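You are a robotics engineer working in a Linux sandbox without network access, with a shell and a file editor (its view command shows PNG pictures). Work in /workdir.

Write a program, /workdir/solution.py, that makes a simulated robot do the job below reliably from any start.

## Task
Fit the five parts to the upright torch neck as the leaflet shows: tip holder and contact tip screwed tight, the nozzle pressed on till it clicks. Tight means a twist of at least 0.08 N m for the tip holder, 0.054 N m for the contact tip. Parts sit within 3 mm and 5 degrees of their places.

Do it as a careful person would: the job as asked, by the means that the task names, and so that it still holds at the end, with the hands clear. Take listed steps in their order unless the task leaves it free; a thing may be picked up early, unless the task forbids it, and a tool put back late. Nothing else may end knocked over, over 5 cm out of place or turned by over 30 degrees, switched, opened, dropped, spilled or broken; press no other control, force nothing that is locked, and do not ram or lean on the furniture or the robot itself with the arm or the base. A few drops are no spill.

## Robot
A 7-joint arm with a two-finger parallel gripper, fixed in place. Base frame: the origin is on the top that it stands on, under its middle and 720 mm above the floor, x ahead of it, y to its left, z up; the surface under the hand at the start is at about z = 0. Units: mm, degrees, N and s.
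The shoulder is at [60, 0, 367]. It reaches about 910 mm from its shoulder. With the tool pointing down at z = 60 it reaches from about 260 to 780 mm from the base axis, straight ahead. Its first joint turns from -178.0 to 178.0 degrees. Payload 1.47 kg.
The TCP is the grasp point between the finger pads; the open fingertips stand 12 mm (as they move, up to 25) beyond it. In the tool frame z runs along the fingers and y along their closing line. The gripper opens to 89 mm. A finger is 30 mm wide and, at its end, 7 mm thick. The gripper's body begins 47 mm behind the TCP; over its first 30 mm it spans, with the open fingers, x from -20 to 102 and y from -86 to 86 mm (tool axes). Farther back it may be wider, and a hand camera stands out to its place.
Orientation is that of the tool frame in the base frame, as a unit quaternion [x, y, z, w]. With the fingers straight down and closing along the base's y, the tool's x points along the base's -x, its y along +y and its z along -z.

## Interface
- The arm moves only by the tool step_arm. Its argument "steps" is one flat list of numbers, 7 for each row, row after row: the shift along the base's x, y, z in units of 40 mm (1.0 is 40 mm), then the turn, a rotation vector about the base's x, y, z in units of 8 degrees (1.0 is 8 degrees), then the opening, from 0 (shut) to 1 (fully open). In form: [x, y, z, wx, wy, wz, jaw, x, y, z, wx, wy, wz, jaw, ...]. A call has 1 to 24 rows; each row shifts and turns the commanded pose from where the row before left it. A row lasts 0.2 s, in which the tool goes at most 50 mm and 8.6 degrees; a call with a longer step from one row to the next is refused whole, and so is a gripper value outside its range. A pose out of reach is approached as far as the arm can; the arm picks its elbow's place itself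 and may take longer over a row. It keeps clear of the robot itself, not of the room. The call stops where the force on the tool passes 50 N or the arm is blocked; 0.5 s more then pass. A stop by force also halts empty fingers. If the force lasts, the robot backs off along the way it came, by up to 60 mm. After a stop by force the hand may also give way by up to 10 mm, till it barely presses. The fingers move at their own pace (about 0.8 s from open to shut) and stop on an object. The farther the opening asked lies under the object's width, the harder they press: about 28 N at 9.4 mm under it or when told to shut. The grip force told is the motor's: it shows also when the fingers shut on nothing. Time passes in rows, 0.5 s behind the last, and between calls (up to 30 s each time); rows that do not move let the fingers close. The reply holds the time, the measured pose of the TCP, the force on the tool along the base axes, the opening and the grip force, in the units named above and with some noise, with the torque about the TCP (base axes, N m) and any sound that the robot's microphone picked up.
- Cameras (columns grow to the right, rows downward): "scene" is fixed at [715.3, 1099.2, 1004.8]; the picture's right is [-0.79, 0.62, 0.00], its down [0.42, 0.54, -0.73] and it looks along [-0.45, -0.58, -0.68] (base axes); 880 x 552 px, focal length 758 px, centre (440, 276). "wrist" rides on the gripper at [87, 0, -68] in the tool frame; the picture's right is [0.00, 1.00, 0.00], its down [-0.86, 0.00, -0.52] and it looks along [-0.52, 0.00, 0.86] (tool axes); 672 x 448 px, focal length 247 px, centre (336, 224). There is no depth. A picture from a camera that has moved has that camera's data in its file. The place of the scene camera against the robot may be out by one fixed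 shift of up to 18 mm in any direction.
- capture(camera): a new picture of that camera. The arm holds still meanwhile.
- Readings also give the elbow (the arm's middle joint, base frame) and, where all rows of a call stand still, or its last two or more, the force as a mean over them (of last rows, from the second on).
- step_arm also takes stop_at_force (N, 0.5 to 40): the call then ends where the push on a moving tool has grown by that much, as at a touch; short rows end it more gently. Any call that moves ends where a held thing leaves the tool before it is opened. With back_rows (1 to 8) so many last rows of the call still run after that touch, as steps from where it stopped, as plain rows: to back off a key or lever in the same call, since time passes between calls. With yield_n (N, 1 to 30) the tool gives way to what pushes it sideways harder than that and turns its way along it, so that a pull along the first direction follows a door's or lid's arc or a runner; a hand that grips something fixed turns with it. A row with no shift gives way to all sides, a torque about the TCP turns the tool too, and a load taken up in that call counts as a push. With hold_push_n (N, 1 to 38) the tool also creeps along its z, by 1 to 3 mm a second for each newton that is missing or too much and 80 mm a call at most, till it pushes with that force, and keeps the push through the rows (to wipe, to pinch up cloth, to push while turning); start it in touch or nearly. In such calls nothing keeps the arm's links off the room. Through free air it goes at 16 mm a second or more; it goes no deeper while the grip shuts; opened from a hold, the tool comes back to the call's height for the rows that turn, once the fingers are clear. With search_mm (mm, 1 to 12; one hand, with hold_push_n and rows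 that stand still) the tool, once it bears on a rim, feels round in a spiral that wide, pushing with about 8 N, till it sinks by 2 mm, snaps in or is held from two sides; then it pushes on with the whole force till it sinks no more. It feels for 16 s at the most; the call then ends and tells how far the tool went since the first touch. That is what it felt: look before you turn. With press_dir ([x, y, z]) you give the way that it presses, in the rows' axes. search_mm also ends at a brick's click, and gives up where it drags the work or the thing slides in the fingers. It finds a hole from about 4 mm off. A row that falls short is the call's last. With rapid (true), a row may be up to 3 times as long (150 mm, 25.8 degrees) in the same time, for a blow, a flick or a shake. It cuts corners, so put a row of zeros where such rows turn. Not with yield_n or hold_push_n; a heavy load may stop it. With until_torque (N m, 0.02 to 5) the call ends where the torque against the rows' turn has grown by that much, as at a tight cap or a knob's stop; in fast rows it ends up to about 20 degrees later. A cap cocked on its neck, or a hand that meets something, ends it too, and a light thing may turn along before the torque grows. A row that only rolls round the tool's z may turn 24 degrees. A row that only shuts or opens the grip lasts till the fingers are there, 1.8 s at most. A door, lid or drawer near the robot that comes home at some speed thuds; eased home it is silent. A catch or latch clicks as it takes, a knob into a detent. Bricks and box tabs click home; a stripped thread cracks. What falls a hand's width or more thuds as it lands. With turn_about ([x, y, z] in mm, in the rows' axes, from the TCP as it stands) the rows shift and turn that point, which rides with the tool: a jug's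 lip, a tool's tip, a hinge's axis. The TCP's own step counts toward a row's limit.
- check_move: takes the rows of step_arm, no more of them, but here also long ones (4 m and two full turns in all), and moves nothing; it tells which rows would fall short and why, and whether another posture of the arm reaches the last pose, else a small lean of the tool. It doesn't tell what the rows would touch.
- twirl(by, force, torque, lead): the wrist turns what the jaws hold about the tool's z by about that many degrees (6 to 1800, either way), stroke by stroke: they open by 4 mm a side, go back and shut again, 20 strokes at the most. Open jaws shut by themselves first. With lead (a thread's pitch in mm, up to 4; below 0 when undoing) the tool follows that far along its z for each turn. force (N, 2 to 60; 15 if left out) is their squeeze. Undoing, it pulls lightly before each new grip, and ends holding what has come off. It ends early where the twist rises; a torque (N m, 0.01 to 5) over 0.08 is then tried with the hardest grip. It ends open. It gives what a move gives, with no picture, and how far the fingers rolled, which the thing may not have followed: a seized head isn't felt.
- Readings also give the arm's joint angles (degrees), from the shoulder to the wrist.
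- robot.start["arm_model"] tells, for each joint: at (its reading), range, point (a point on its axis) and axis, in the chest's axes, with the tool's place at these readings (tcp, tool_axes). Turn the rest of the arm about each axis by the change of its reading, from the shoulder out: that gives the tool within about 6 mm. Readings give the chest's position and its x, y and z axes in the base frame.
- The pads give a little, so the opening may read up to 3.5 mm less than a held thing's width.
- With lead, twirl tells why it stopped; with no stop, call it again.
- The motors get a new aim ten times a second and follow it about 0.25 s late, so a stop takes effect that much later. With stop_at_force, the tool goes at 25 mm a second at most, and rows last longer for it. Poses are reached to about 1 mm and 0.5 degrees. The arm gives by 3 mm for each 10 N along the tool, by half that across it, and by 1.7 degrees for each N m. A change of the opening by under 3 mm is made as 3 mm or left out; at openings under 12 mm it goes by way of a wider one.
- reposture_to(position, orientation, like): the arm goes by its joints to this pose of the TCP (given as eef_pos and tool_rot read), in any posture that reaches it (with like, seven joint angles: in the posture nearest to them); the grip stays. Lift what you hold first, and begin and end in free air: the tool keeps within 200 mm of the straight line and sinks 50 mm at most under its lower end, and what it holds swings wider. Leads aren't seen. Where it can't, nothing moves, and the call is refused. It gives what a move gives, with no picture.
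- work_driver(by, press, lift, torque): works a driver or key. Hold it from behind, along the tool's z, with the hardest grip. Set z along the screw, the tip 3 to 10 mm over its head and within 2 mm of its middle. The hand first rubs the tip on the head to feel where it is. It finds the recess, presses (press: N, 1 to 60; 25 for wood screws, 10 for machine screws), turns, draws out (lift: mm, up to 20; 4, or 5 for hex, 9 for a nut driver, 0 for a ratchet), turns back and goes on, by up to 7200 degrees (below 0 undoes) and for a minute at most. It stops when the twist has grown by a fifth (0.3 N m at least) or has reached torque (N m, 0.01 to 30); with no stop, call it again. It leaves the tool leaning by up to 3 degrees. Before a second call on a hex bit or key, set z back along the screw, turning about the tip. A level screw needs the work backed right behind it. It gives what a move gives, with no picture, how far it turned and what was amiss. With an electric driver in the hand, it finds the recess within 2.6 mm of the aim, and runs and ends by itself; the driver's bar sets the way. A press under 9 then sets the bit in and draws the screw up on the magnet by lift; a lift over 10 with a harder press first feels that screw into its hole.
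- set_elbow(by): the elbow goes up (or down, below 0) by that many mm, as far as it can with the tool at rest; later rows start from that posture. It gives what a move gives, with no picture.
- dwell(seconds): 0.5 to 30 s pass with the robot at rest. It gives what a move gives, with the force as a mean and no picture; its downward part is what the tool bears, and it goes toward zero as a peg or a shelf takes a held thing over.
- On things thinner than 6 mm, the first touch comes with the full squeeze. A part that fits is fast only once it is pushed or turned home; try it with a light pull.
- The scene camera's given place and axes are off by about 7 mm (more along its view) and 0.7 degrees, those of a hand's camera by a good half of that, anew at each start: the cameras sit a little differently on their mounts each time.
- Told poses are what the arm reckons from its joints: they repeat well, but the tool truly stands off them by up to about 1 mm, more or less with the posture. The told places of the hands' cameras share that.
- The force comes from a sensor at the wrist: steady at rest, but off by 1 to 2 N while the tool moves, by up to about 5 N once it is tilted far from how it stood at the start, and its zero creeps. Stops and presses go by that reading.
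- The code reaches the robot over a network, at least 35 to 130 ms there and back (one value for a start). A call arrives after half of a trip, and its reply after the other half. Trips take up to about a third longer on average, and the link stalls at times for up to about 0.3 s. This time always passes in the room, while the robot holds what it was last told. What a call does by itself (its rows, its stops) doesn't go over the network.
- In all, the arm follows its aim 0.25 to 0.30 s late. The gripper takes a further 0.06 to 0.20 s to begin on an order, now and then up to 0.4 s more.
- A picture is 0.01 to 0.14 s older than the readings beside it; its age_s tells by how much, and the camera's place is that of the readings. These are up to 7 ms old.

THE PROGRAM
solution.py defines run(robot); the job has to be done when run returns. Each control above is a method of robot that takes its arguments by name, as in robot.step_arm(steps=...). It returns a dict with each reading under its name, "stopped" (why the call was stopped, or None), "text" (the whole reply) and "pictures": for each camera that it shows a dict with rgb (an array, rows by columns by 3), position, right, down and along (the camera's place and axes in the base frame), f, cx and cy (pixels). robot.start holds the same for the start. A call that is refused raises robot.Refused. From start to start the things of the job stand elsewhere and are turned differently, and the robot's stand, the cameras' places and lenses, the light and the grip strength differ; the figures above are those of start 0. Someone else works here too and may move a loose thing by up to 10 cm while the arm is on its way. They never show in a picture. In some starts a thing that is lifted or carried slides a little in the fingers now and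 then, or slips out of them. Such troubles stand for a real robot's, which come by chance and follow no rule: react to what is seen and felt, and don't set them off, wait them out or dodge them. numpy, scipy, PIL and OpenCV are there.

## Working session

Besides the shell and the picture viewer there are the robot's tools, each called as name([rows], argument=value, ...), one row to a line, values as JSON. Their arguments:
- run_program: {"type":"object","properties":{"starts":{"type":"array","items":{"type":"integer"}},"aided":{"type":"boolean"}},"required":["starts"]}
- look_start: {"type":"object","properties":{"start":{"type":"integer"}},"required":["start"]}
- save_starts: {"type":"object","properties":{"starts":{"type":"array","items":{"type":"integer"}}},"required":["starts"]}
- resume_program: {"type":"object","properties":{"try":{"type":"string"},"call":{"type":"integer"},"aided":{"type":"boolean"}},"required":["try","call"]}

Start 0 reads:
t: 0.0
eef_pos: [195.6, 335.4, 371.7]
tool_rot: [0.001, 1.0, 0.0, 0.0]
ft_force: [0.0, 0.0, 0.0]
moment: [0.0, 0.0, 0.0]
grip_width: 88.9
grip_force: 0.0
joint angles: [60.4, -22.6, 6.6, 131.6, 2.7, 70.9, -114.3]
elbow: [23.0, -52.9, 658.0]
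chest position: [0.0, 0.1, 366.9]
chest axes: [[1.0, -0.0004, 0.0], [0.0004, 1.0, 0.0], [0.0, 0.0, 1.0]]
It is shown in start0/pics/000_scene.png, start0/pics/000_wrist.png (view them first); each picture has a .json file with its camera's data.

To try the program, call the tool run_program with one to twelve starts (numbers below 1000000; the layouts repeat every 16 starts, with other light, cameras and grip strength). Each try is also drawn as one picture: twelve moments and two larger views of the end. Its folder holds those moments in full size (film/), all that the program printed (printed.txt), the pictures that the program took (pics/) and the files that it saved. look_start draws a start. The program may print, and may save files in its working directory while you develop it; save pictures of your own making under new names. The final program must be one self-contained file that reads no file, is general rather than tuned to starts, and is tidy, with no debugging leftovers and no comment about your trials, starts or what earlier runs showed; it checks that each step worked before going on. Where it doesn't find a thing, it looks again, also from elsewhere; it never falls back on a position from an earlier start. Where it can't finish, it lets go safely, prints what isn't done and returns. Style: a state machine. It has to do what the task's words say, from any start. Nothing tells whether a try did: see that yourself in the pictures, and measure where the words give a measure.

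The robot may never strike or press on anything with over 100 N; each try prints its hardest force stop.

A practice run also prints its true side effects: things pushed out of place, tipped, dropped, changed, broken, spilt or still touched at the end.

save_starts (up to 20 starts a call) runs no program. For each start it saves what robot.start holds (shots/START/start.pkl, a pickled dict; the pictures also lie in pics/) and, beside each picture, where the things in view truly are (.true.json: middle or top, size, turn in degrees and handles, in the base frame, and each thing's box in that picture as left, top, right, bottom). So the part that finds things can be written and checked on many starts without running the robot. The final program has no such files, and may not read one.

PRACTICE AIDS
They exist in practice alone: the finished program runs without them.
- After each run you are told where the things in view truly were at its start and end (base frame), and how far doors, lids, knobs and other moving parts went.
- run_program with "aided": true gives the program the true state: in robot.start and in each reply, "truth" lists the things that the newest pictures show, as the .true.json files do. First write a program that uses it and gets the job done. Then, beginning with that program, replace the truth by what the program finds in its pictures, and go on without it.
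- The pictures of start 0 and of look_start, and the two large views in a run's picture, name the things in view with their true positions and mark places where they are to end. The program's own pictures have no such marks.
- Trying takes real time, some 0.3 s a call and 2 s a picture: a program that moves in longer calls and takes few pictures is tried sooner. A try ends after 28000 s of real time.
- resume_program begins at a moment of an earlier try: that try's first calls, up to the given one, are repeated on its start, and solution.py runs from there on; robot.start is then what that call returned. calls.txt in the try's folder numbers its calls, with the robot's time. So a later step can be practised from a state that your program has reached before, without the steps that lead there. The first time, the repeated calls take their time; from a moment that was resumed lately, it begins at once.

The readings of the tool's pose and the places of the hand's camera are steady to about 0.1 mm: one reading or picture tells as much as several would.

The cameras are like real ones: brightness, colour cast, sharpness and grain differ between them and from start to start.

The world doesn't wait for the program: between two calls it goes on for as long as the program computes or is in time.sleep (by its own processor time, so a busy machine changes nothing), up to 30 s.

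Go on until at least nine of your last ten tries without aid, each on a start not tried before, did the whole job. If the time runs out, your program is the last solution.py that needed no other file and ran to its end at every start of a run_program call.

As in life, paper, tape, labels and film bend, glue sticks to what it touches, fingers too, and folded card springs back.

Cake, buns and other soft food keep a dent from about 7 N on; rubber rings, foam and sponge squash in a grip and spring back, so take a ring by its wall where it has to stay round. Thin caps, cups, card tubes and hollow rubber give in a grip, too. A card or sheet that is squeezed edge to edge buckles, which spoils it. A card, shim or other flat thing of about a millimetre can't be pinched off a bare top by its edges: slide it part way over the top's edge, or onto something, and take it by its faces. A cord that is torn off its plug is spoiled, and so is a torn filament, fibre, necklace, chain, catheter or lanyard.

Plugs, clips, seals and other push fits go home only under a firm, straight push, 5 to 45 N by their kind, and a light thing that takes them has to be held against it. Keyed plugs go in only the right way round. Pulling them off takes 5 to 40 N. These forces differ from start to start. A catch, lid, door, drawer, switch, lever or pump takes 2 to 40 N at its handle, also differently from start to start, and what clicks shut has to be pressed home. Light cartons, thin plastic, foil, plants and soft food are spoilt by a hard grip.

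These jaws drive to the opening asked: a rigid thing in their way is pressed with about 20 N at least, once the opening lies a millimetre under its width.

```bash
cd /workdir && ls -laR . | head -60 && cat start0/pics/*.json && nproc && free -g && python3 -c "import numpy, scipy, cv2, PIL, sys; print(sys.version, numpy.__version__, scipy.__version__, cv2.__version__, PIL.__version__)"
```

```text
.:
total 16
drwxr-xr-x  4 agent agent 4096 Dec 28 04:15 .
drwxr-xr-x 22 root  root  4096 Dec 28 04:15 ..
drwxr-xr-x  2 agent agent 4096 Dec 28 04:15 pics
drwxr-xr-x  3 agent agent 4096 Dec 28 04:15 start0

./pics:
total 8
drwxr-xr-x 2 agent agent 4096 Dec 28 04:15 .
drwxr-xr-x 4 agent agent 4096 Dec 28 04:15 ..

./start0:
total 12
drwxr-xr-x 3 agent agent 4096 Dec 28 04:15 .
drwxr-xr-x 4 agent agent 4096 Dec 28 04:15 ..
drwxr-xr-x 2 agent agent 4096 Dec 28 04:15 pics

./start0/pics:
total 972
drwxr-xr-x 2 agent agent   4096 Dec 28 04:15 .
drwxr-xr-x 3 agent agent   4096 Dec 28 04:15 ..
-rw-r--r-- 1 agent agent    197 Jan  1  1970 000_scene.json
-rw-r--r-- 1 agent agent 623123 Jan  1  1970 000_scene.png
-rw-r--r-- 1 agent agent    194 Jan  1  1970 000_wrist.json
-rw-r--r-- 1 agent agent 348413 Jan  1  1970 000_wrist.png
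{"position": [715.3, 1099.2, 1004.8], "right": [-0.7874, 0.6165, 0.0], "down": [0.4209, 0.5376, -0.7307], "along": [-0.4504, -0.5753, -0.6827], "f": 758.3, "cx": 440.0, "cy": 276.0, "age_s": 0.113}{"position": [108.7, 336.9, 439.7], "right": [0.0008, 1.0, -0.0004], "down": [0.8564, -0.0005, 0.5162], "along": [0.5162, -0.0007, -0.8564], "f": 247.1, "cx": 336.0, "cy": 224.0, "age_s": 0.101}2
               total        used        free      shared  buff/cache   available
Mem:               3           0           3           0           0           3
Swap:              0           0           0
3.13.15 (main, Aug  5 2026, 12:25:43) [GCC 15.3.0] 2.3.5 1.16.1 4.12.0 12.3.0
```

View /workdir/start0/pics/000_scene.png

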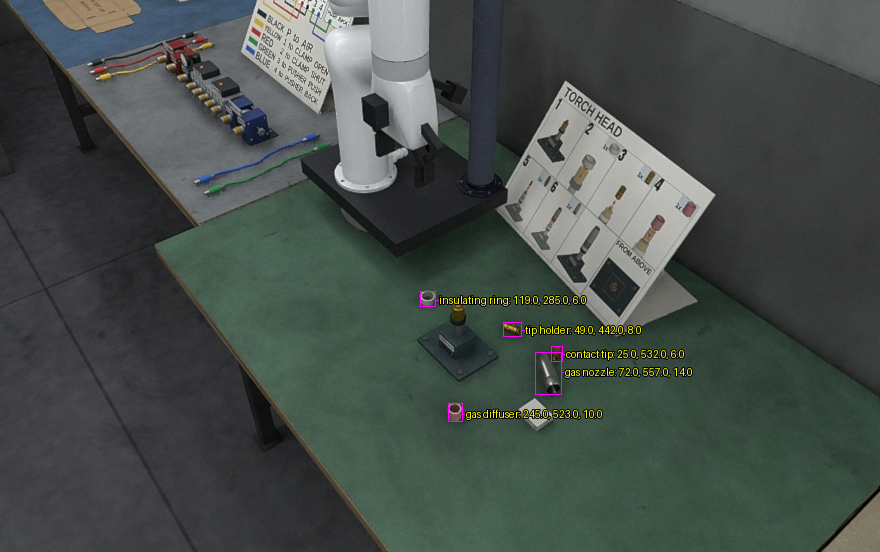

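View /workdir/start0/pics/000_wrist.png

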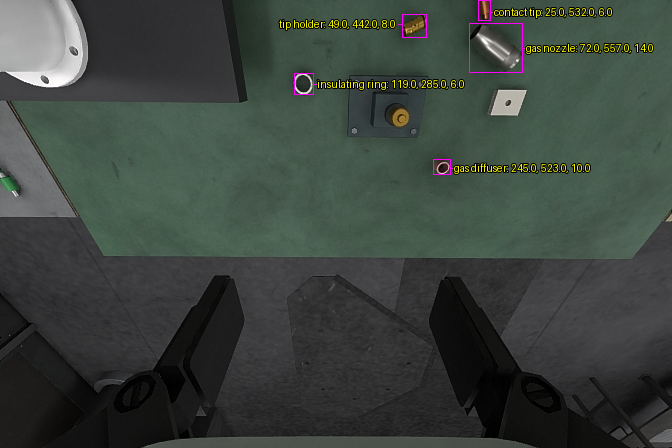

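save_starts(starts=[0,1,2,3,4,5,6,7,8,9,10,11,12,13,14,15])

```text
shots/0: start.pkl, pics/000_scene.true.json, pics/000_wrist.true.json
shots/1: start.pkl, pics/000_scene.true.json, pics/000_wrist.true.json
shots/2: start.pkl, pics/000_scene.true.json, pics/000_wrist.true.json
shots/3: start.pkl, pics/000_scene.true.json, pics/000_wrist.true.json
shots/4: start.pkl, pics/000_scene.true.json, pics/000_wrist.true.json
shots/5: start.pkl, pics/000_scene.true.json, pics/000_wrist.true.json
shots/6: start.pkl, pics/000_scene.true.json, pics/000_wrist.true.json
shots/7: start.pkl, pics/000_scene.true.json, pics/000_wrist.true.json
shots/8: start.pkl, pics/000_scene.true.json, pics/000_wrist.true.json
shots/9: start.pkl, pics/000_scene.true.json, pics/000_wrist.true.json
shots/10: start.pkl, pics/000_scene.true.json, pics/000_wrist.true.json
shots/11: start.pkl, pics/000_scene.true.json, pics/000_wrist.true.json
shots/12: start.pkl, pics/000_scene.true.json, pics/000_wrist.true.json
shots/13: start.pkl, pics/000_scene.true.json, pics/000_wrist.true.json
shots/14: start.pkl, pics/000_scene.true.json, pics/000_wrist.true.json
shots/15: start.pkl, pics/000_scene.true.json, pics/000_wrist.true.json
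```

```bash
cd /workdir && python3 -c "
from PIL import Image
im=Image.open('start0/pics/000_scene.png').crop((490,70,730,340)).resize((960,1080),Image.LANCZOS); im.save('/tmp/a.png')"; pip list 2>/dev/null; df -h /workdir /tmp
```

```text
Filesystem      Size  Used Avail Use% Mounted on
/dev/vda        252G  1.4G   80G   2% /
/dev/vda        252G  1.4G   80G   2% /
```

View /tmp/a.png

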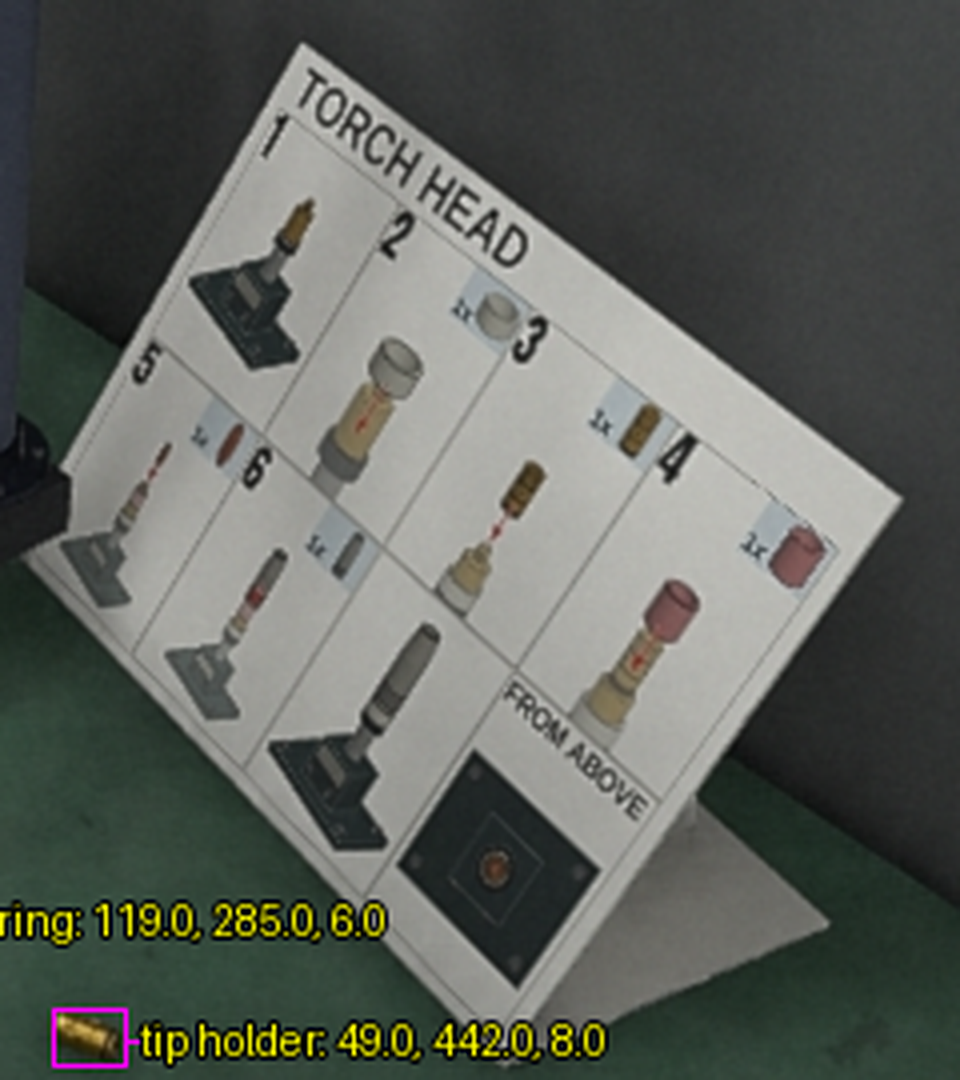

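```bash
cd /workdir && cat shots/0/pics/000_scene.true.json; echo; cat shots/0/pics/000_wrist.true.json; echo; ls shots/0/pics; python3 -c "
import pickle
d=pickle.load(open('shots/0/start.pkl','rb'))
for k,v in d.items():
    if k=='pictures':
        for c,p in v.items(): print(c,{a:(b if a!='rgb' else b.shape) for a,b in p.items()})
    else: print(k,repr(v))
"
```

```text
{"time_s": 0.0, "things": [{"name": "insulating ring", "centre": [119.0, 285.0, 6.0], "size": [28.0, 28.0, 12.0], "yaw": 78.0, "tilt": 0, "foot_top_z": [0.0, 12.0], "box": [420, 291, 435, 306]}, {"name": "gas diffuser", "centre": [245.0, 523.0, 10.0], "size": [22.0, 22.0, 20.0], "yaw": -129.0, "tilt": 0, "foot_top_z": [0.0, 20.0], "box": [448, 403, 462, 421]}, {"name": "tip holder", "centre": [49.0, 442.0, 8.0], "size": [16.0, 16.0, 28.0], "yaw": 113.0, "tilt": 90, "foot_top_z": [0.0, 16.0], "box": [503, 322, 521, 336]}, {"name": "contact tip", "centre": [25.0, 532.0, 6.0], "size": [12.0, 12.0, 33.0], "yaw": 116.0, "tilt": 90, "foot_top_z": [-1.0, 13.0], "box": [551, 346, 562, 361]}, {"name": "gas nozzle", "centre": [72.0, 557.0, 14.0], "size": [28.0, 28.0, 72.0], "yaw": -28.0, "tilt": 90, "foot_top_z": [-4.0, 32.0], "box": [535, 352, 561, 394]}]}
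{"time_s": 0.0, "things": [{"name": "insulating ring", "centre": [119.0, 285.0, 6.0], "size": [28.0, 28.0, 12.0], "yaw": 78.0, "tilt": 0, "foot_top_z": [0.0, 12.0], "box": [294, 73, 313, 94]}, {"name": "gas diffuser", "centre": [245.0, 523.0, 10.0], "size": [22.0, 22.0, 20.0], "yaw": -129.0, "tilt": 0, "foot_top_z": [0.0, 20.0], "box": [433, 159, 450, 174]}, {"name": "tip holder", "centre": [49.0, 442.0, 8.0], "size": [16.0, 16.0, 28.0], "yaw": 113.0, "tilt": 90, "foot_top_z": [0.0, 16.0], "box": [402, 14, 426, 37]}, {"name": "contact tip", "centre": [25.0, 532.0, 6.0], "size": [12.0, 12.0, 33.0], "yaw": 116.0, "tilt": 90, "foot_top_z": [-1.0, 13.0], "box": [478, 0, 490, 20]}, {"name": "gas nozzle", "centre": [72.0, 557.0, 14.0], "size": [28.0, 28.0, 72.0], "yaw": -28.0, "tilt": 90, "foot_top_z": [-4.0, 32.0], "box": [469, 23, 522, 72]}]}
000_scene.json
000_scene.png
000_scene.true.json
000_wrist.json
000_wrist.png
000_wrist.true.json
stopped None
text 't: 0.0\neef_pos: [195.6, 335.4, 371.7]\ntool_rot: [0.001, 1.0, 0.0, 0.0]\nft_force: [0.0, 0.0, 0.0]\nmoment: [0.0, 0.0, 0.0]\ngrip_width: 88.9\ngrip_force: 0.0\njoint angles: [60.4, -22.6, 6.6, 131.6, 2.7, 70.9, -114.3]\nelbow: [23.0, -52.9, 658.0]\nchest position: [0.0, 0.1, 366.9]\nchest axes: [[1.0, -0.0004, 0.0], [0.0004, 1.0, 0.0], [0.0, 0.0, 1.0]]'
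t 0.0
eef_pos [195.6, 335.4, 371.7]
tool_rot [0.001, 1.0, 0.0, 0.0]
ft_force [0.0, 0.0, 0.0]
moment [0.0, 0.0, 0.0]
grip_width 88.9
grip_force 0.0
joint angles [60.4, -22.6, 6.6, 131.6, 2.7, 70.9, -114.3]
elbow [23.0, -52.9, 658.0]
chest position [0.0, 0.1, 366.9]
chest axes [[1.0, -0.0004, 0.0], [0.0004, 1.0, 0.0], [0.0, 0.0, 1.0]]
scene {'position': array([ 715.3, 1099.2, 1004.8]), 'right': array([-0.7874,  0.6165,  0.    ]), 'down': array([ 0.4209,  0.5376, -0.7307]), 'along': array([-0.4504, -0.5753, -0.6827]), 'f': 758.3, 'cx': 440.0, 'cy': 276.0, 'age_s': 0.113, 'rgb': (552, 880, 3)}
wrist {'position': array([108.7, 336.9, 439.7]), 'right': array([ 8.e-04,  1.e+00, -4.e-04]), 'down': array([ 8.564e-01, -5.000e-04,  5.162e-01]), 'along': array([ 5.162e-01, -7.000e-04, -8.564e-01]), 'f': 247.1, 'cx': 336.0, 'cy': 224.0, 'age_s': 0.101, 'rgb': (448, 672, 3)}
arm_model {'at': [60.37, -22.61, 6.6, 131.61, 2.68, 70.87, -114.34], 'range': [[-175.0, 175.0], [-116.0, 118.0], [-175.0, 175.0], [-3.0, 181.0], [-175.0, 175.0], [-95.0, 178.0], [-175.0, 175.0]], 'point': [[60.0, 0.0, 0.0], [60.0, 0.0, 0.0], [4.3, -97.9, 270.5], [22.8, -53.1, 290.6], [163.8, 266.2, 251.6], [163.8, 266.2, 251.6], [195.2, 335.4, 154.6]], 'axis': [[0.0, 0.0, 1.0], [-0.8692, 0.4945, 0.0], [-0.1901, -0.3342, 0.9231], [-0.9159, 0.3989, -0.0442], [0.3905, 0.8604, -0.3273], [-0.9106, 0.4133, 0.0], [0.0002, 0.0004, -1.0]], 'slides': [False, False, False, False, False, False, False], 'tcp': [195.2, 335.5, 4.8], 'tool_axes': [[-1.0, 0.0013, -0.0002], [0.0013, 1.0, 0.0004], [0.0002, 0.0004, -1.0]]}
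```

```bash
cd /workdir && python3 -c "
from PIL import Image
for name,rng in (('a',range(0,8)),('b',range(8,16))):
    W=Image.new('RGB',(660*3,414*3))
    for k,i in enumerate(rng):
        W.paste(Image.open(f'shots/{i}/pics/000_scene.png').resize((660,414)),((k%3)*660,(k//3)*414))
    W.save(f'/tmp/{name}.png')
"
```

```text
(no output)
```

View /tmp/a.png

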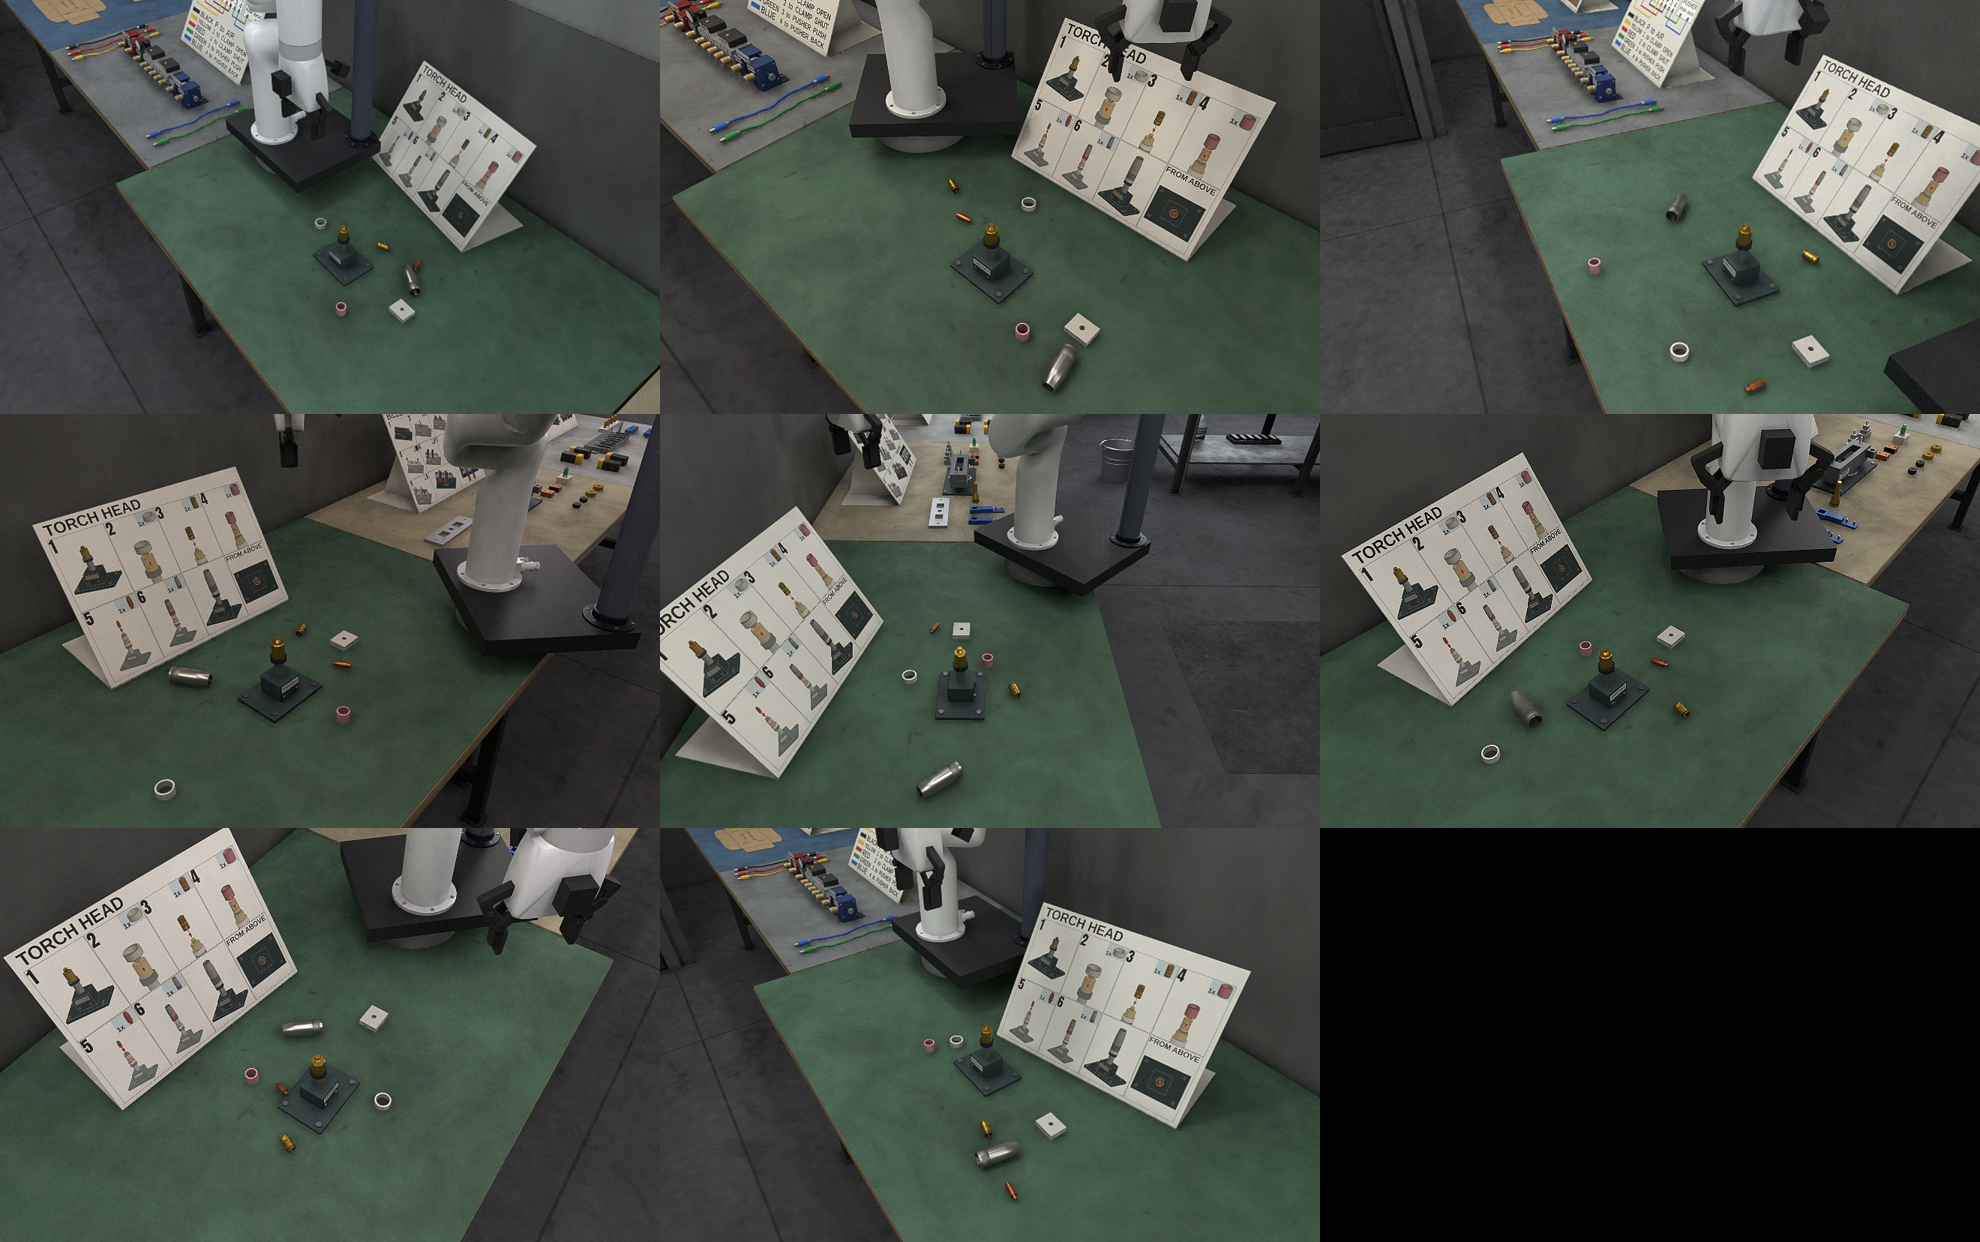

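View /tmp/b.png

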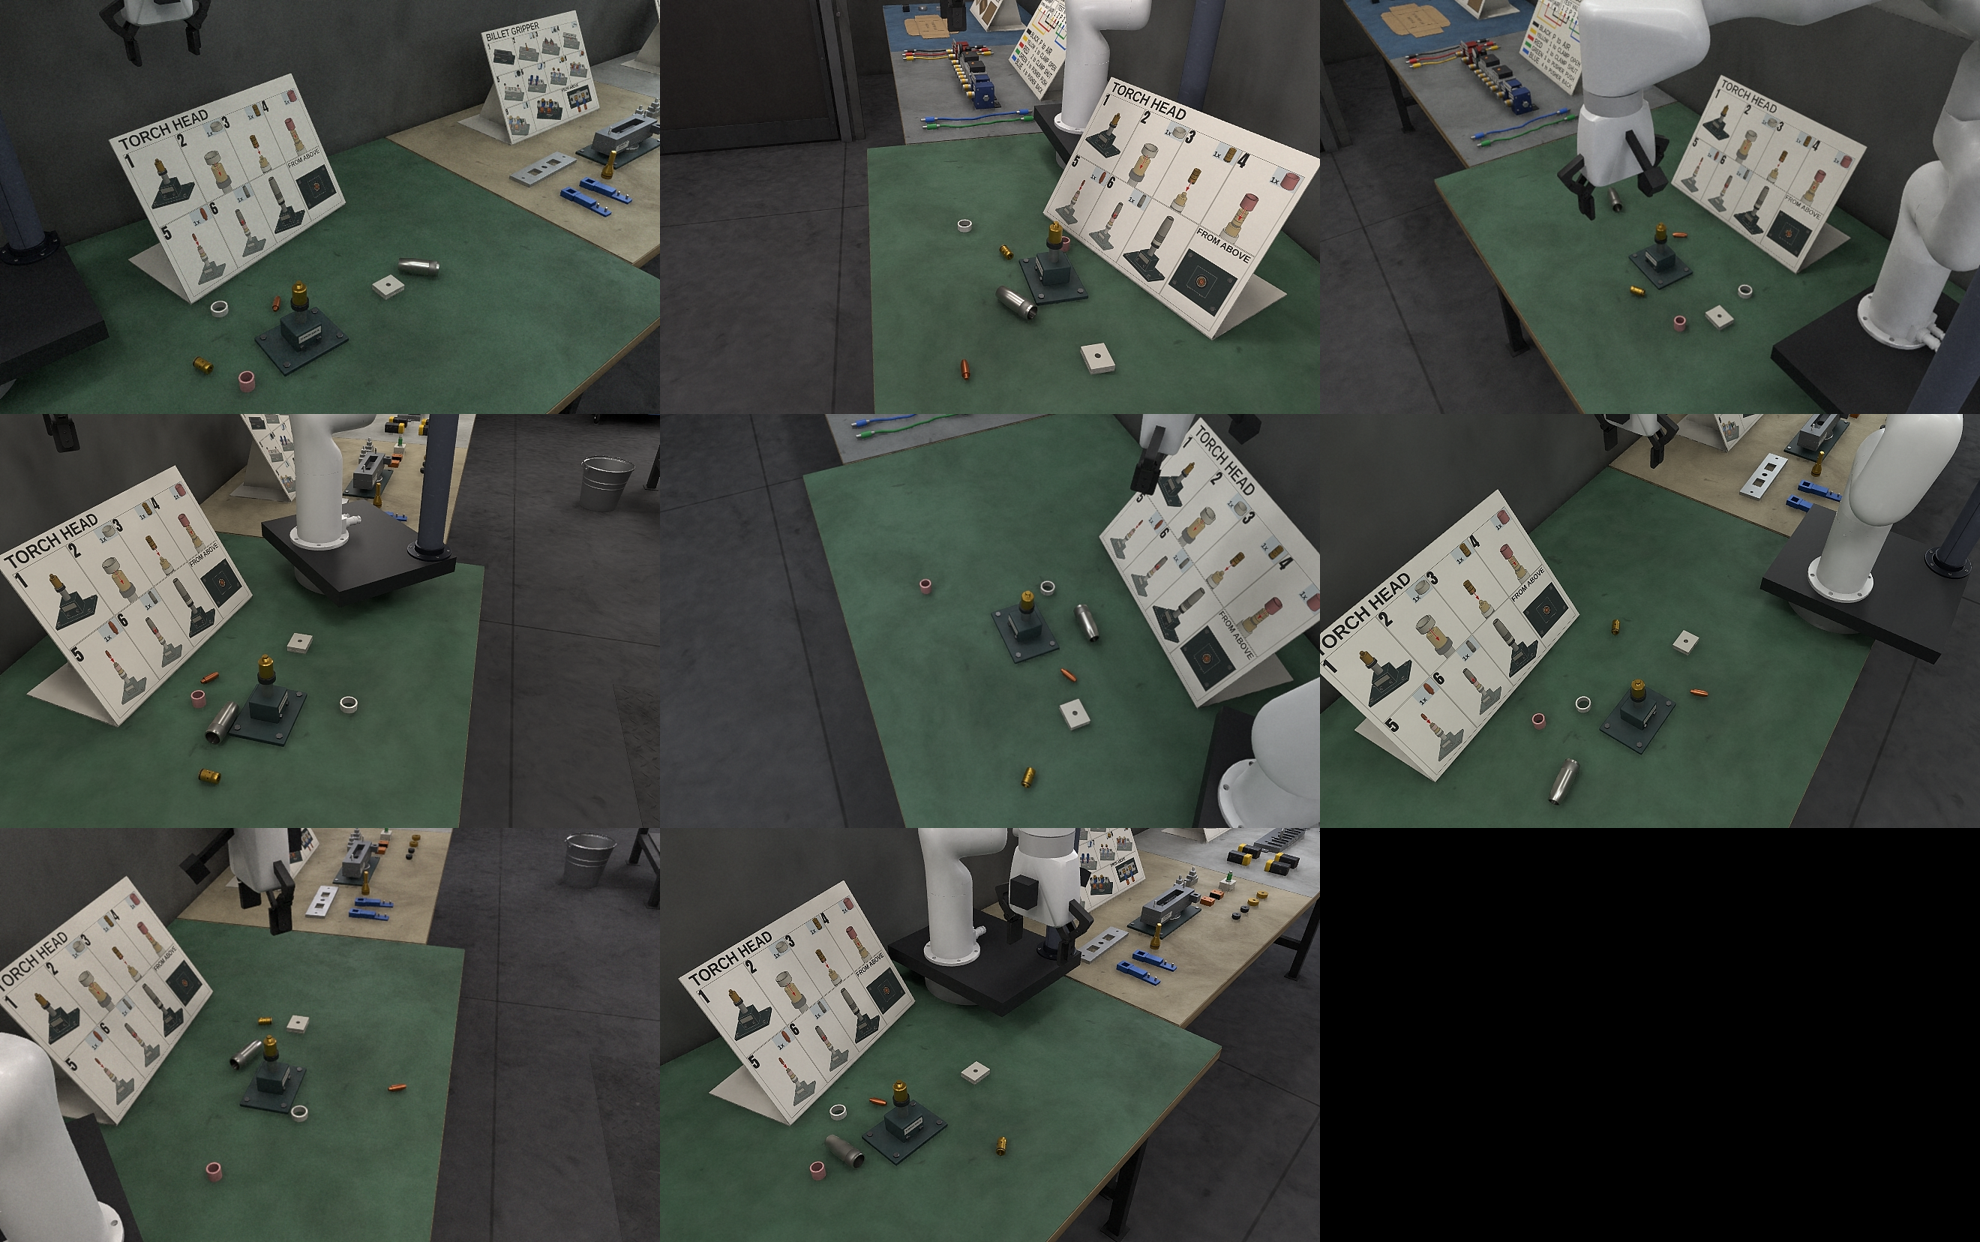

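```bash
cd /workdir && python3 -c "
import pickle,json,numpy as np
for i in range(16):
    d=pickle.load(open(f'shots/{i}/start.pkl','rb'))
    T={}
    for c in ('scene','wrist'):
        for t in json.load(open(f'shots/{i}/pics/000_{c}.true.json'))['things']: T[t['name']]=t
    print(i,d['eef_pos'],d['tool_rot'],d['joint angles'],d['chest position'],'scene',d['scene']['position'],d['scene']['f'],'wf',d['wrist']['f'],d['wrist']['rgb'].shape)
    for n in sorted(T):
        t=T[n];print('     ',n,t['centre'],'r=%.0f'%np.hypot(t['centre'][0]-60,t['centre'][1]),t['size'],t['yaw'],t['tilt'],t['foot_top_z'])
"
```

```text
Traceback (most recent call last):
  File "<string>", line 8, in <module>
    print(i,d['eef_pos'],d['tool_rot'],d['joint angles'],d['chest position'],'scene',d['scene']['position'],d['scene']['f'],'wf',d['wrist']['f'],d['wrist']['rgb'].shape)
                                                                                     ~^^^^^^^^^
KeyError: 'scene'
```

```bash
cd /workdir && python3 -c "
from PIL import Image
W=Image.new('RGB',(504*4,336*4))
for k,i in enumerate(range(16)):
    W.paste(Image.open(f'shots/{i}/pics/000_wrist.png').resize((504,336)),((k%4)*504,(k//4)*336))
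W.save(f'/tmp/a.png')
"
```

```text
(no output)
```

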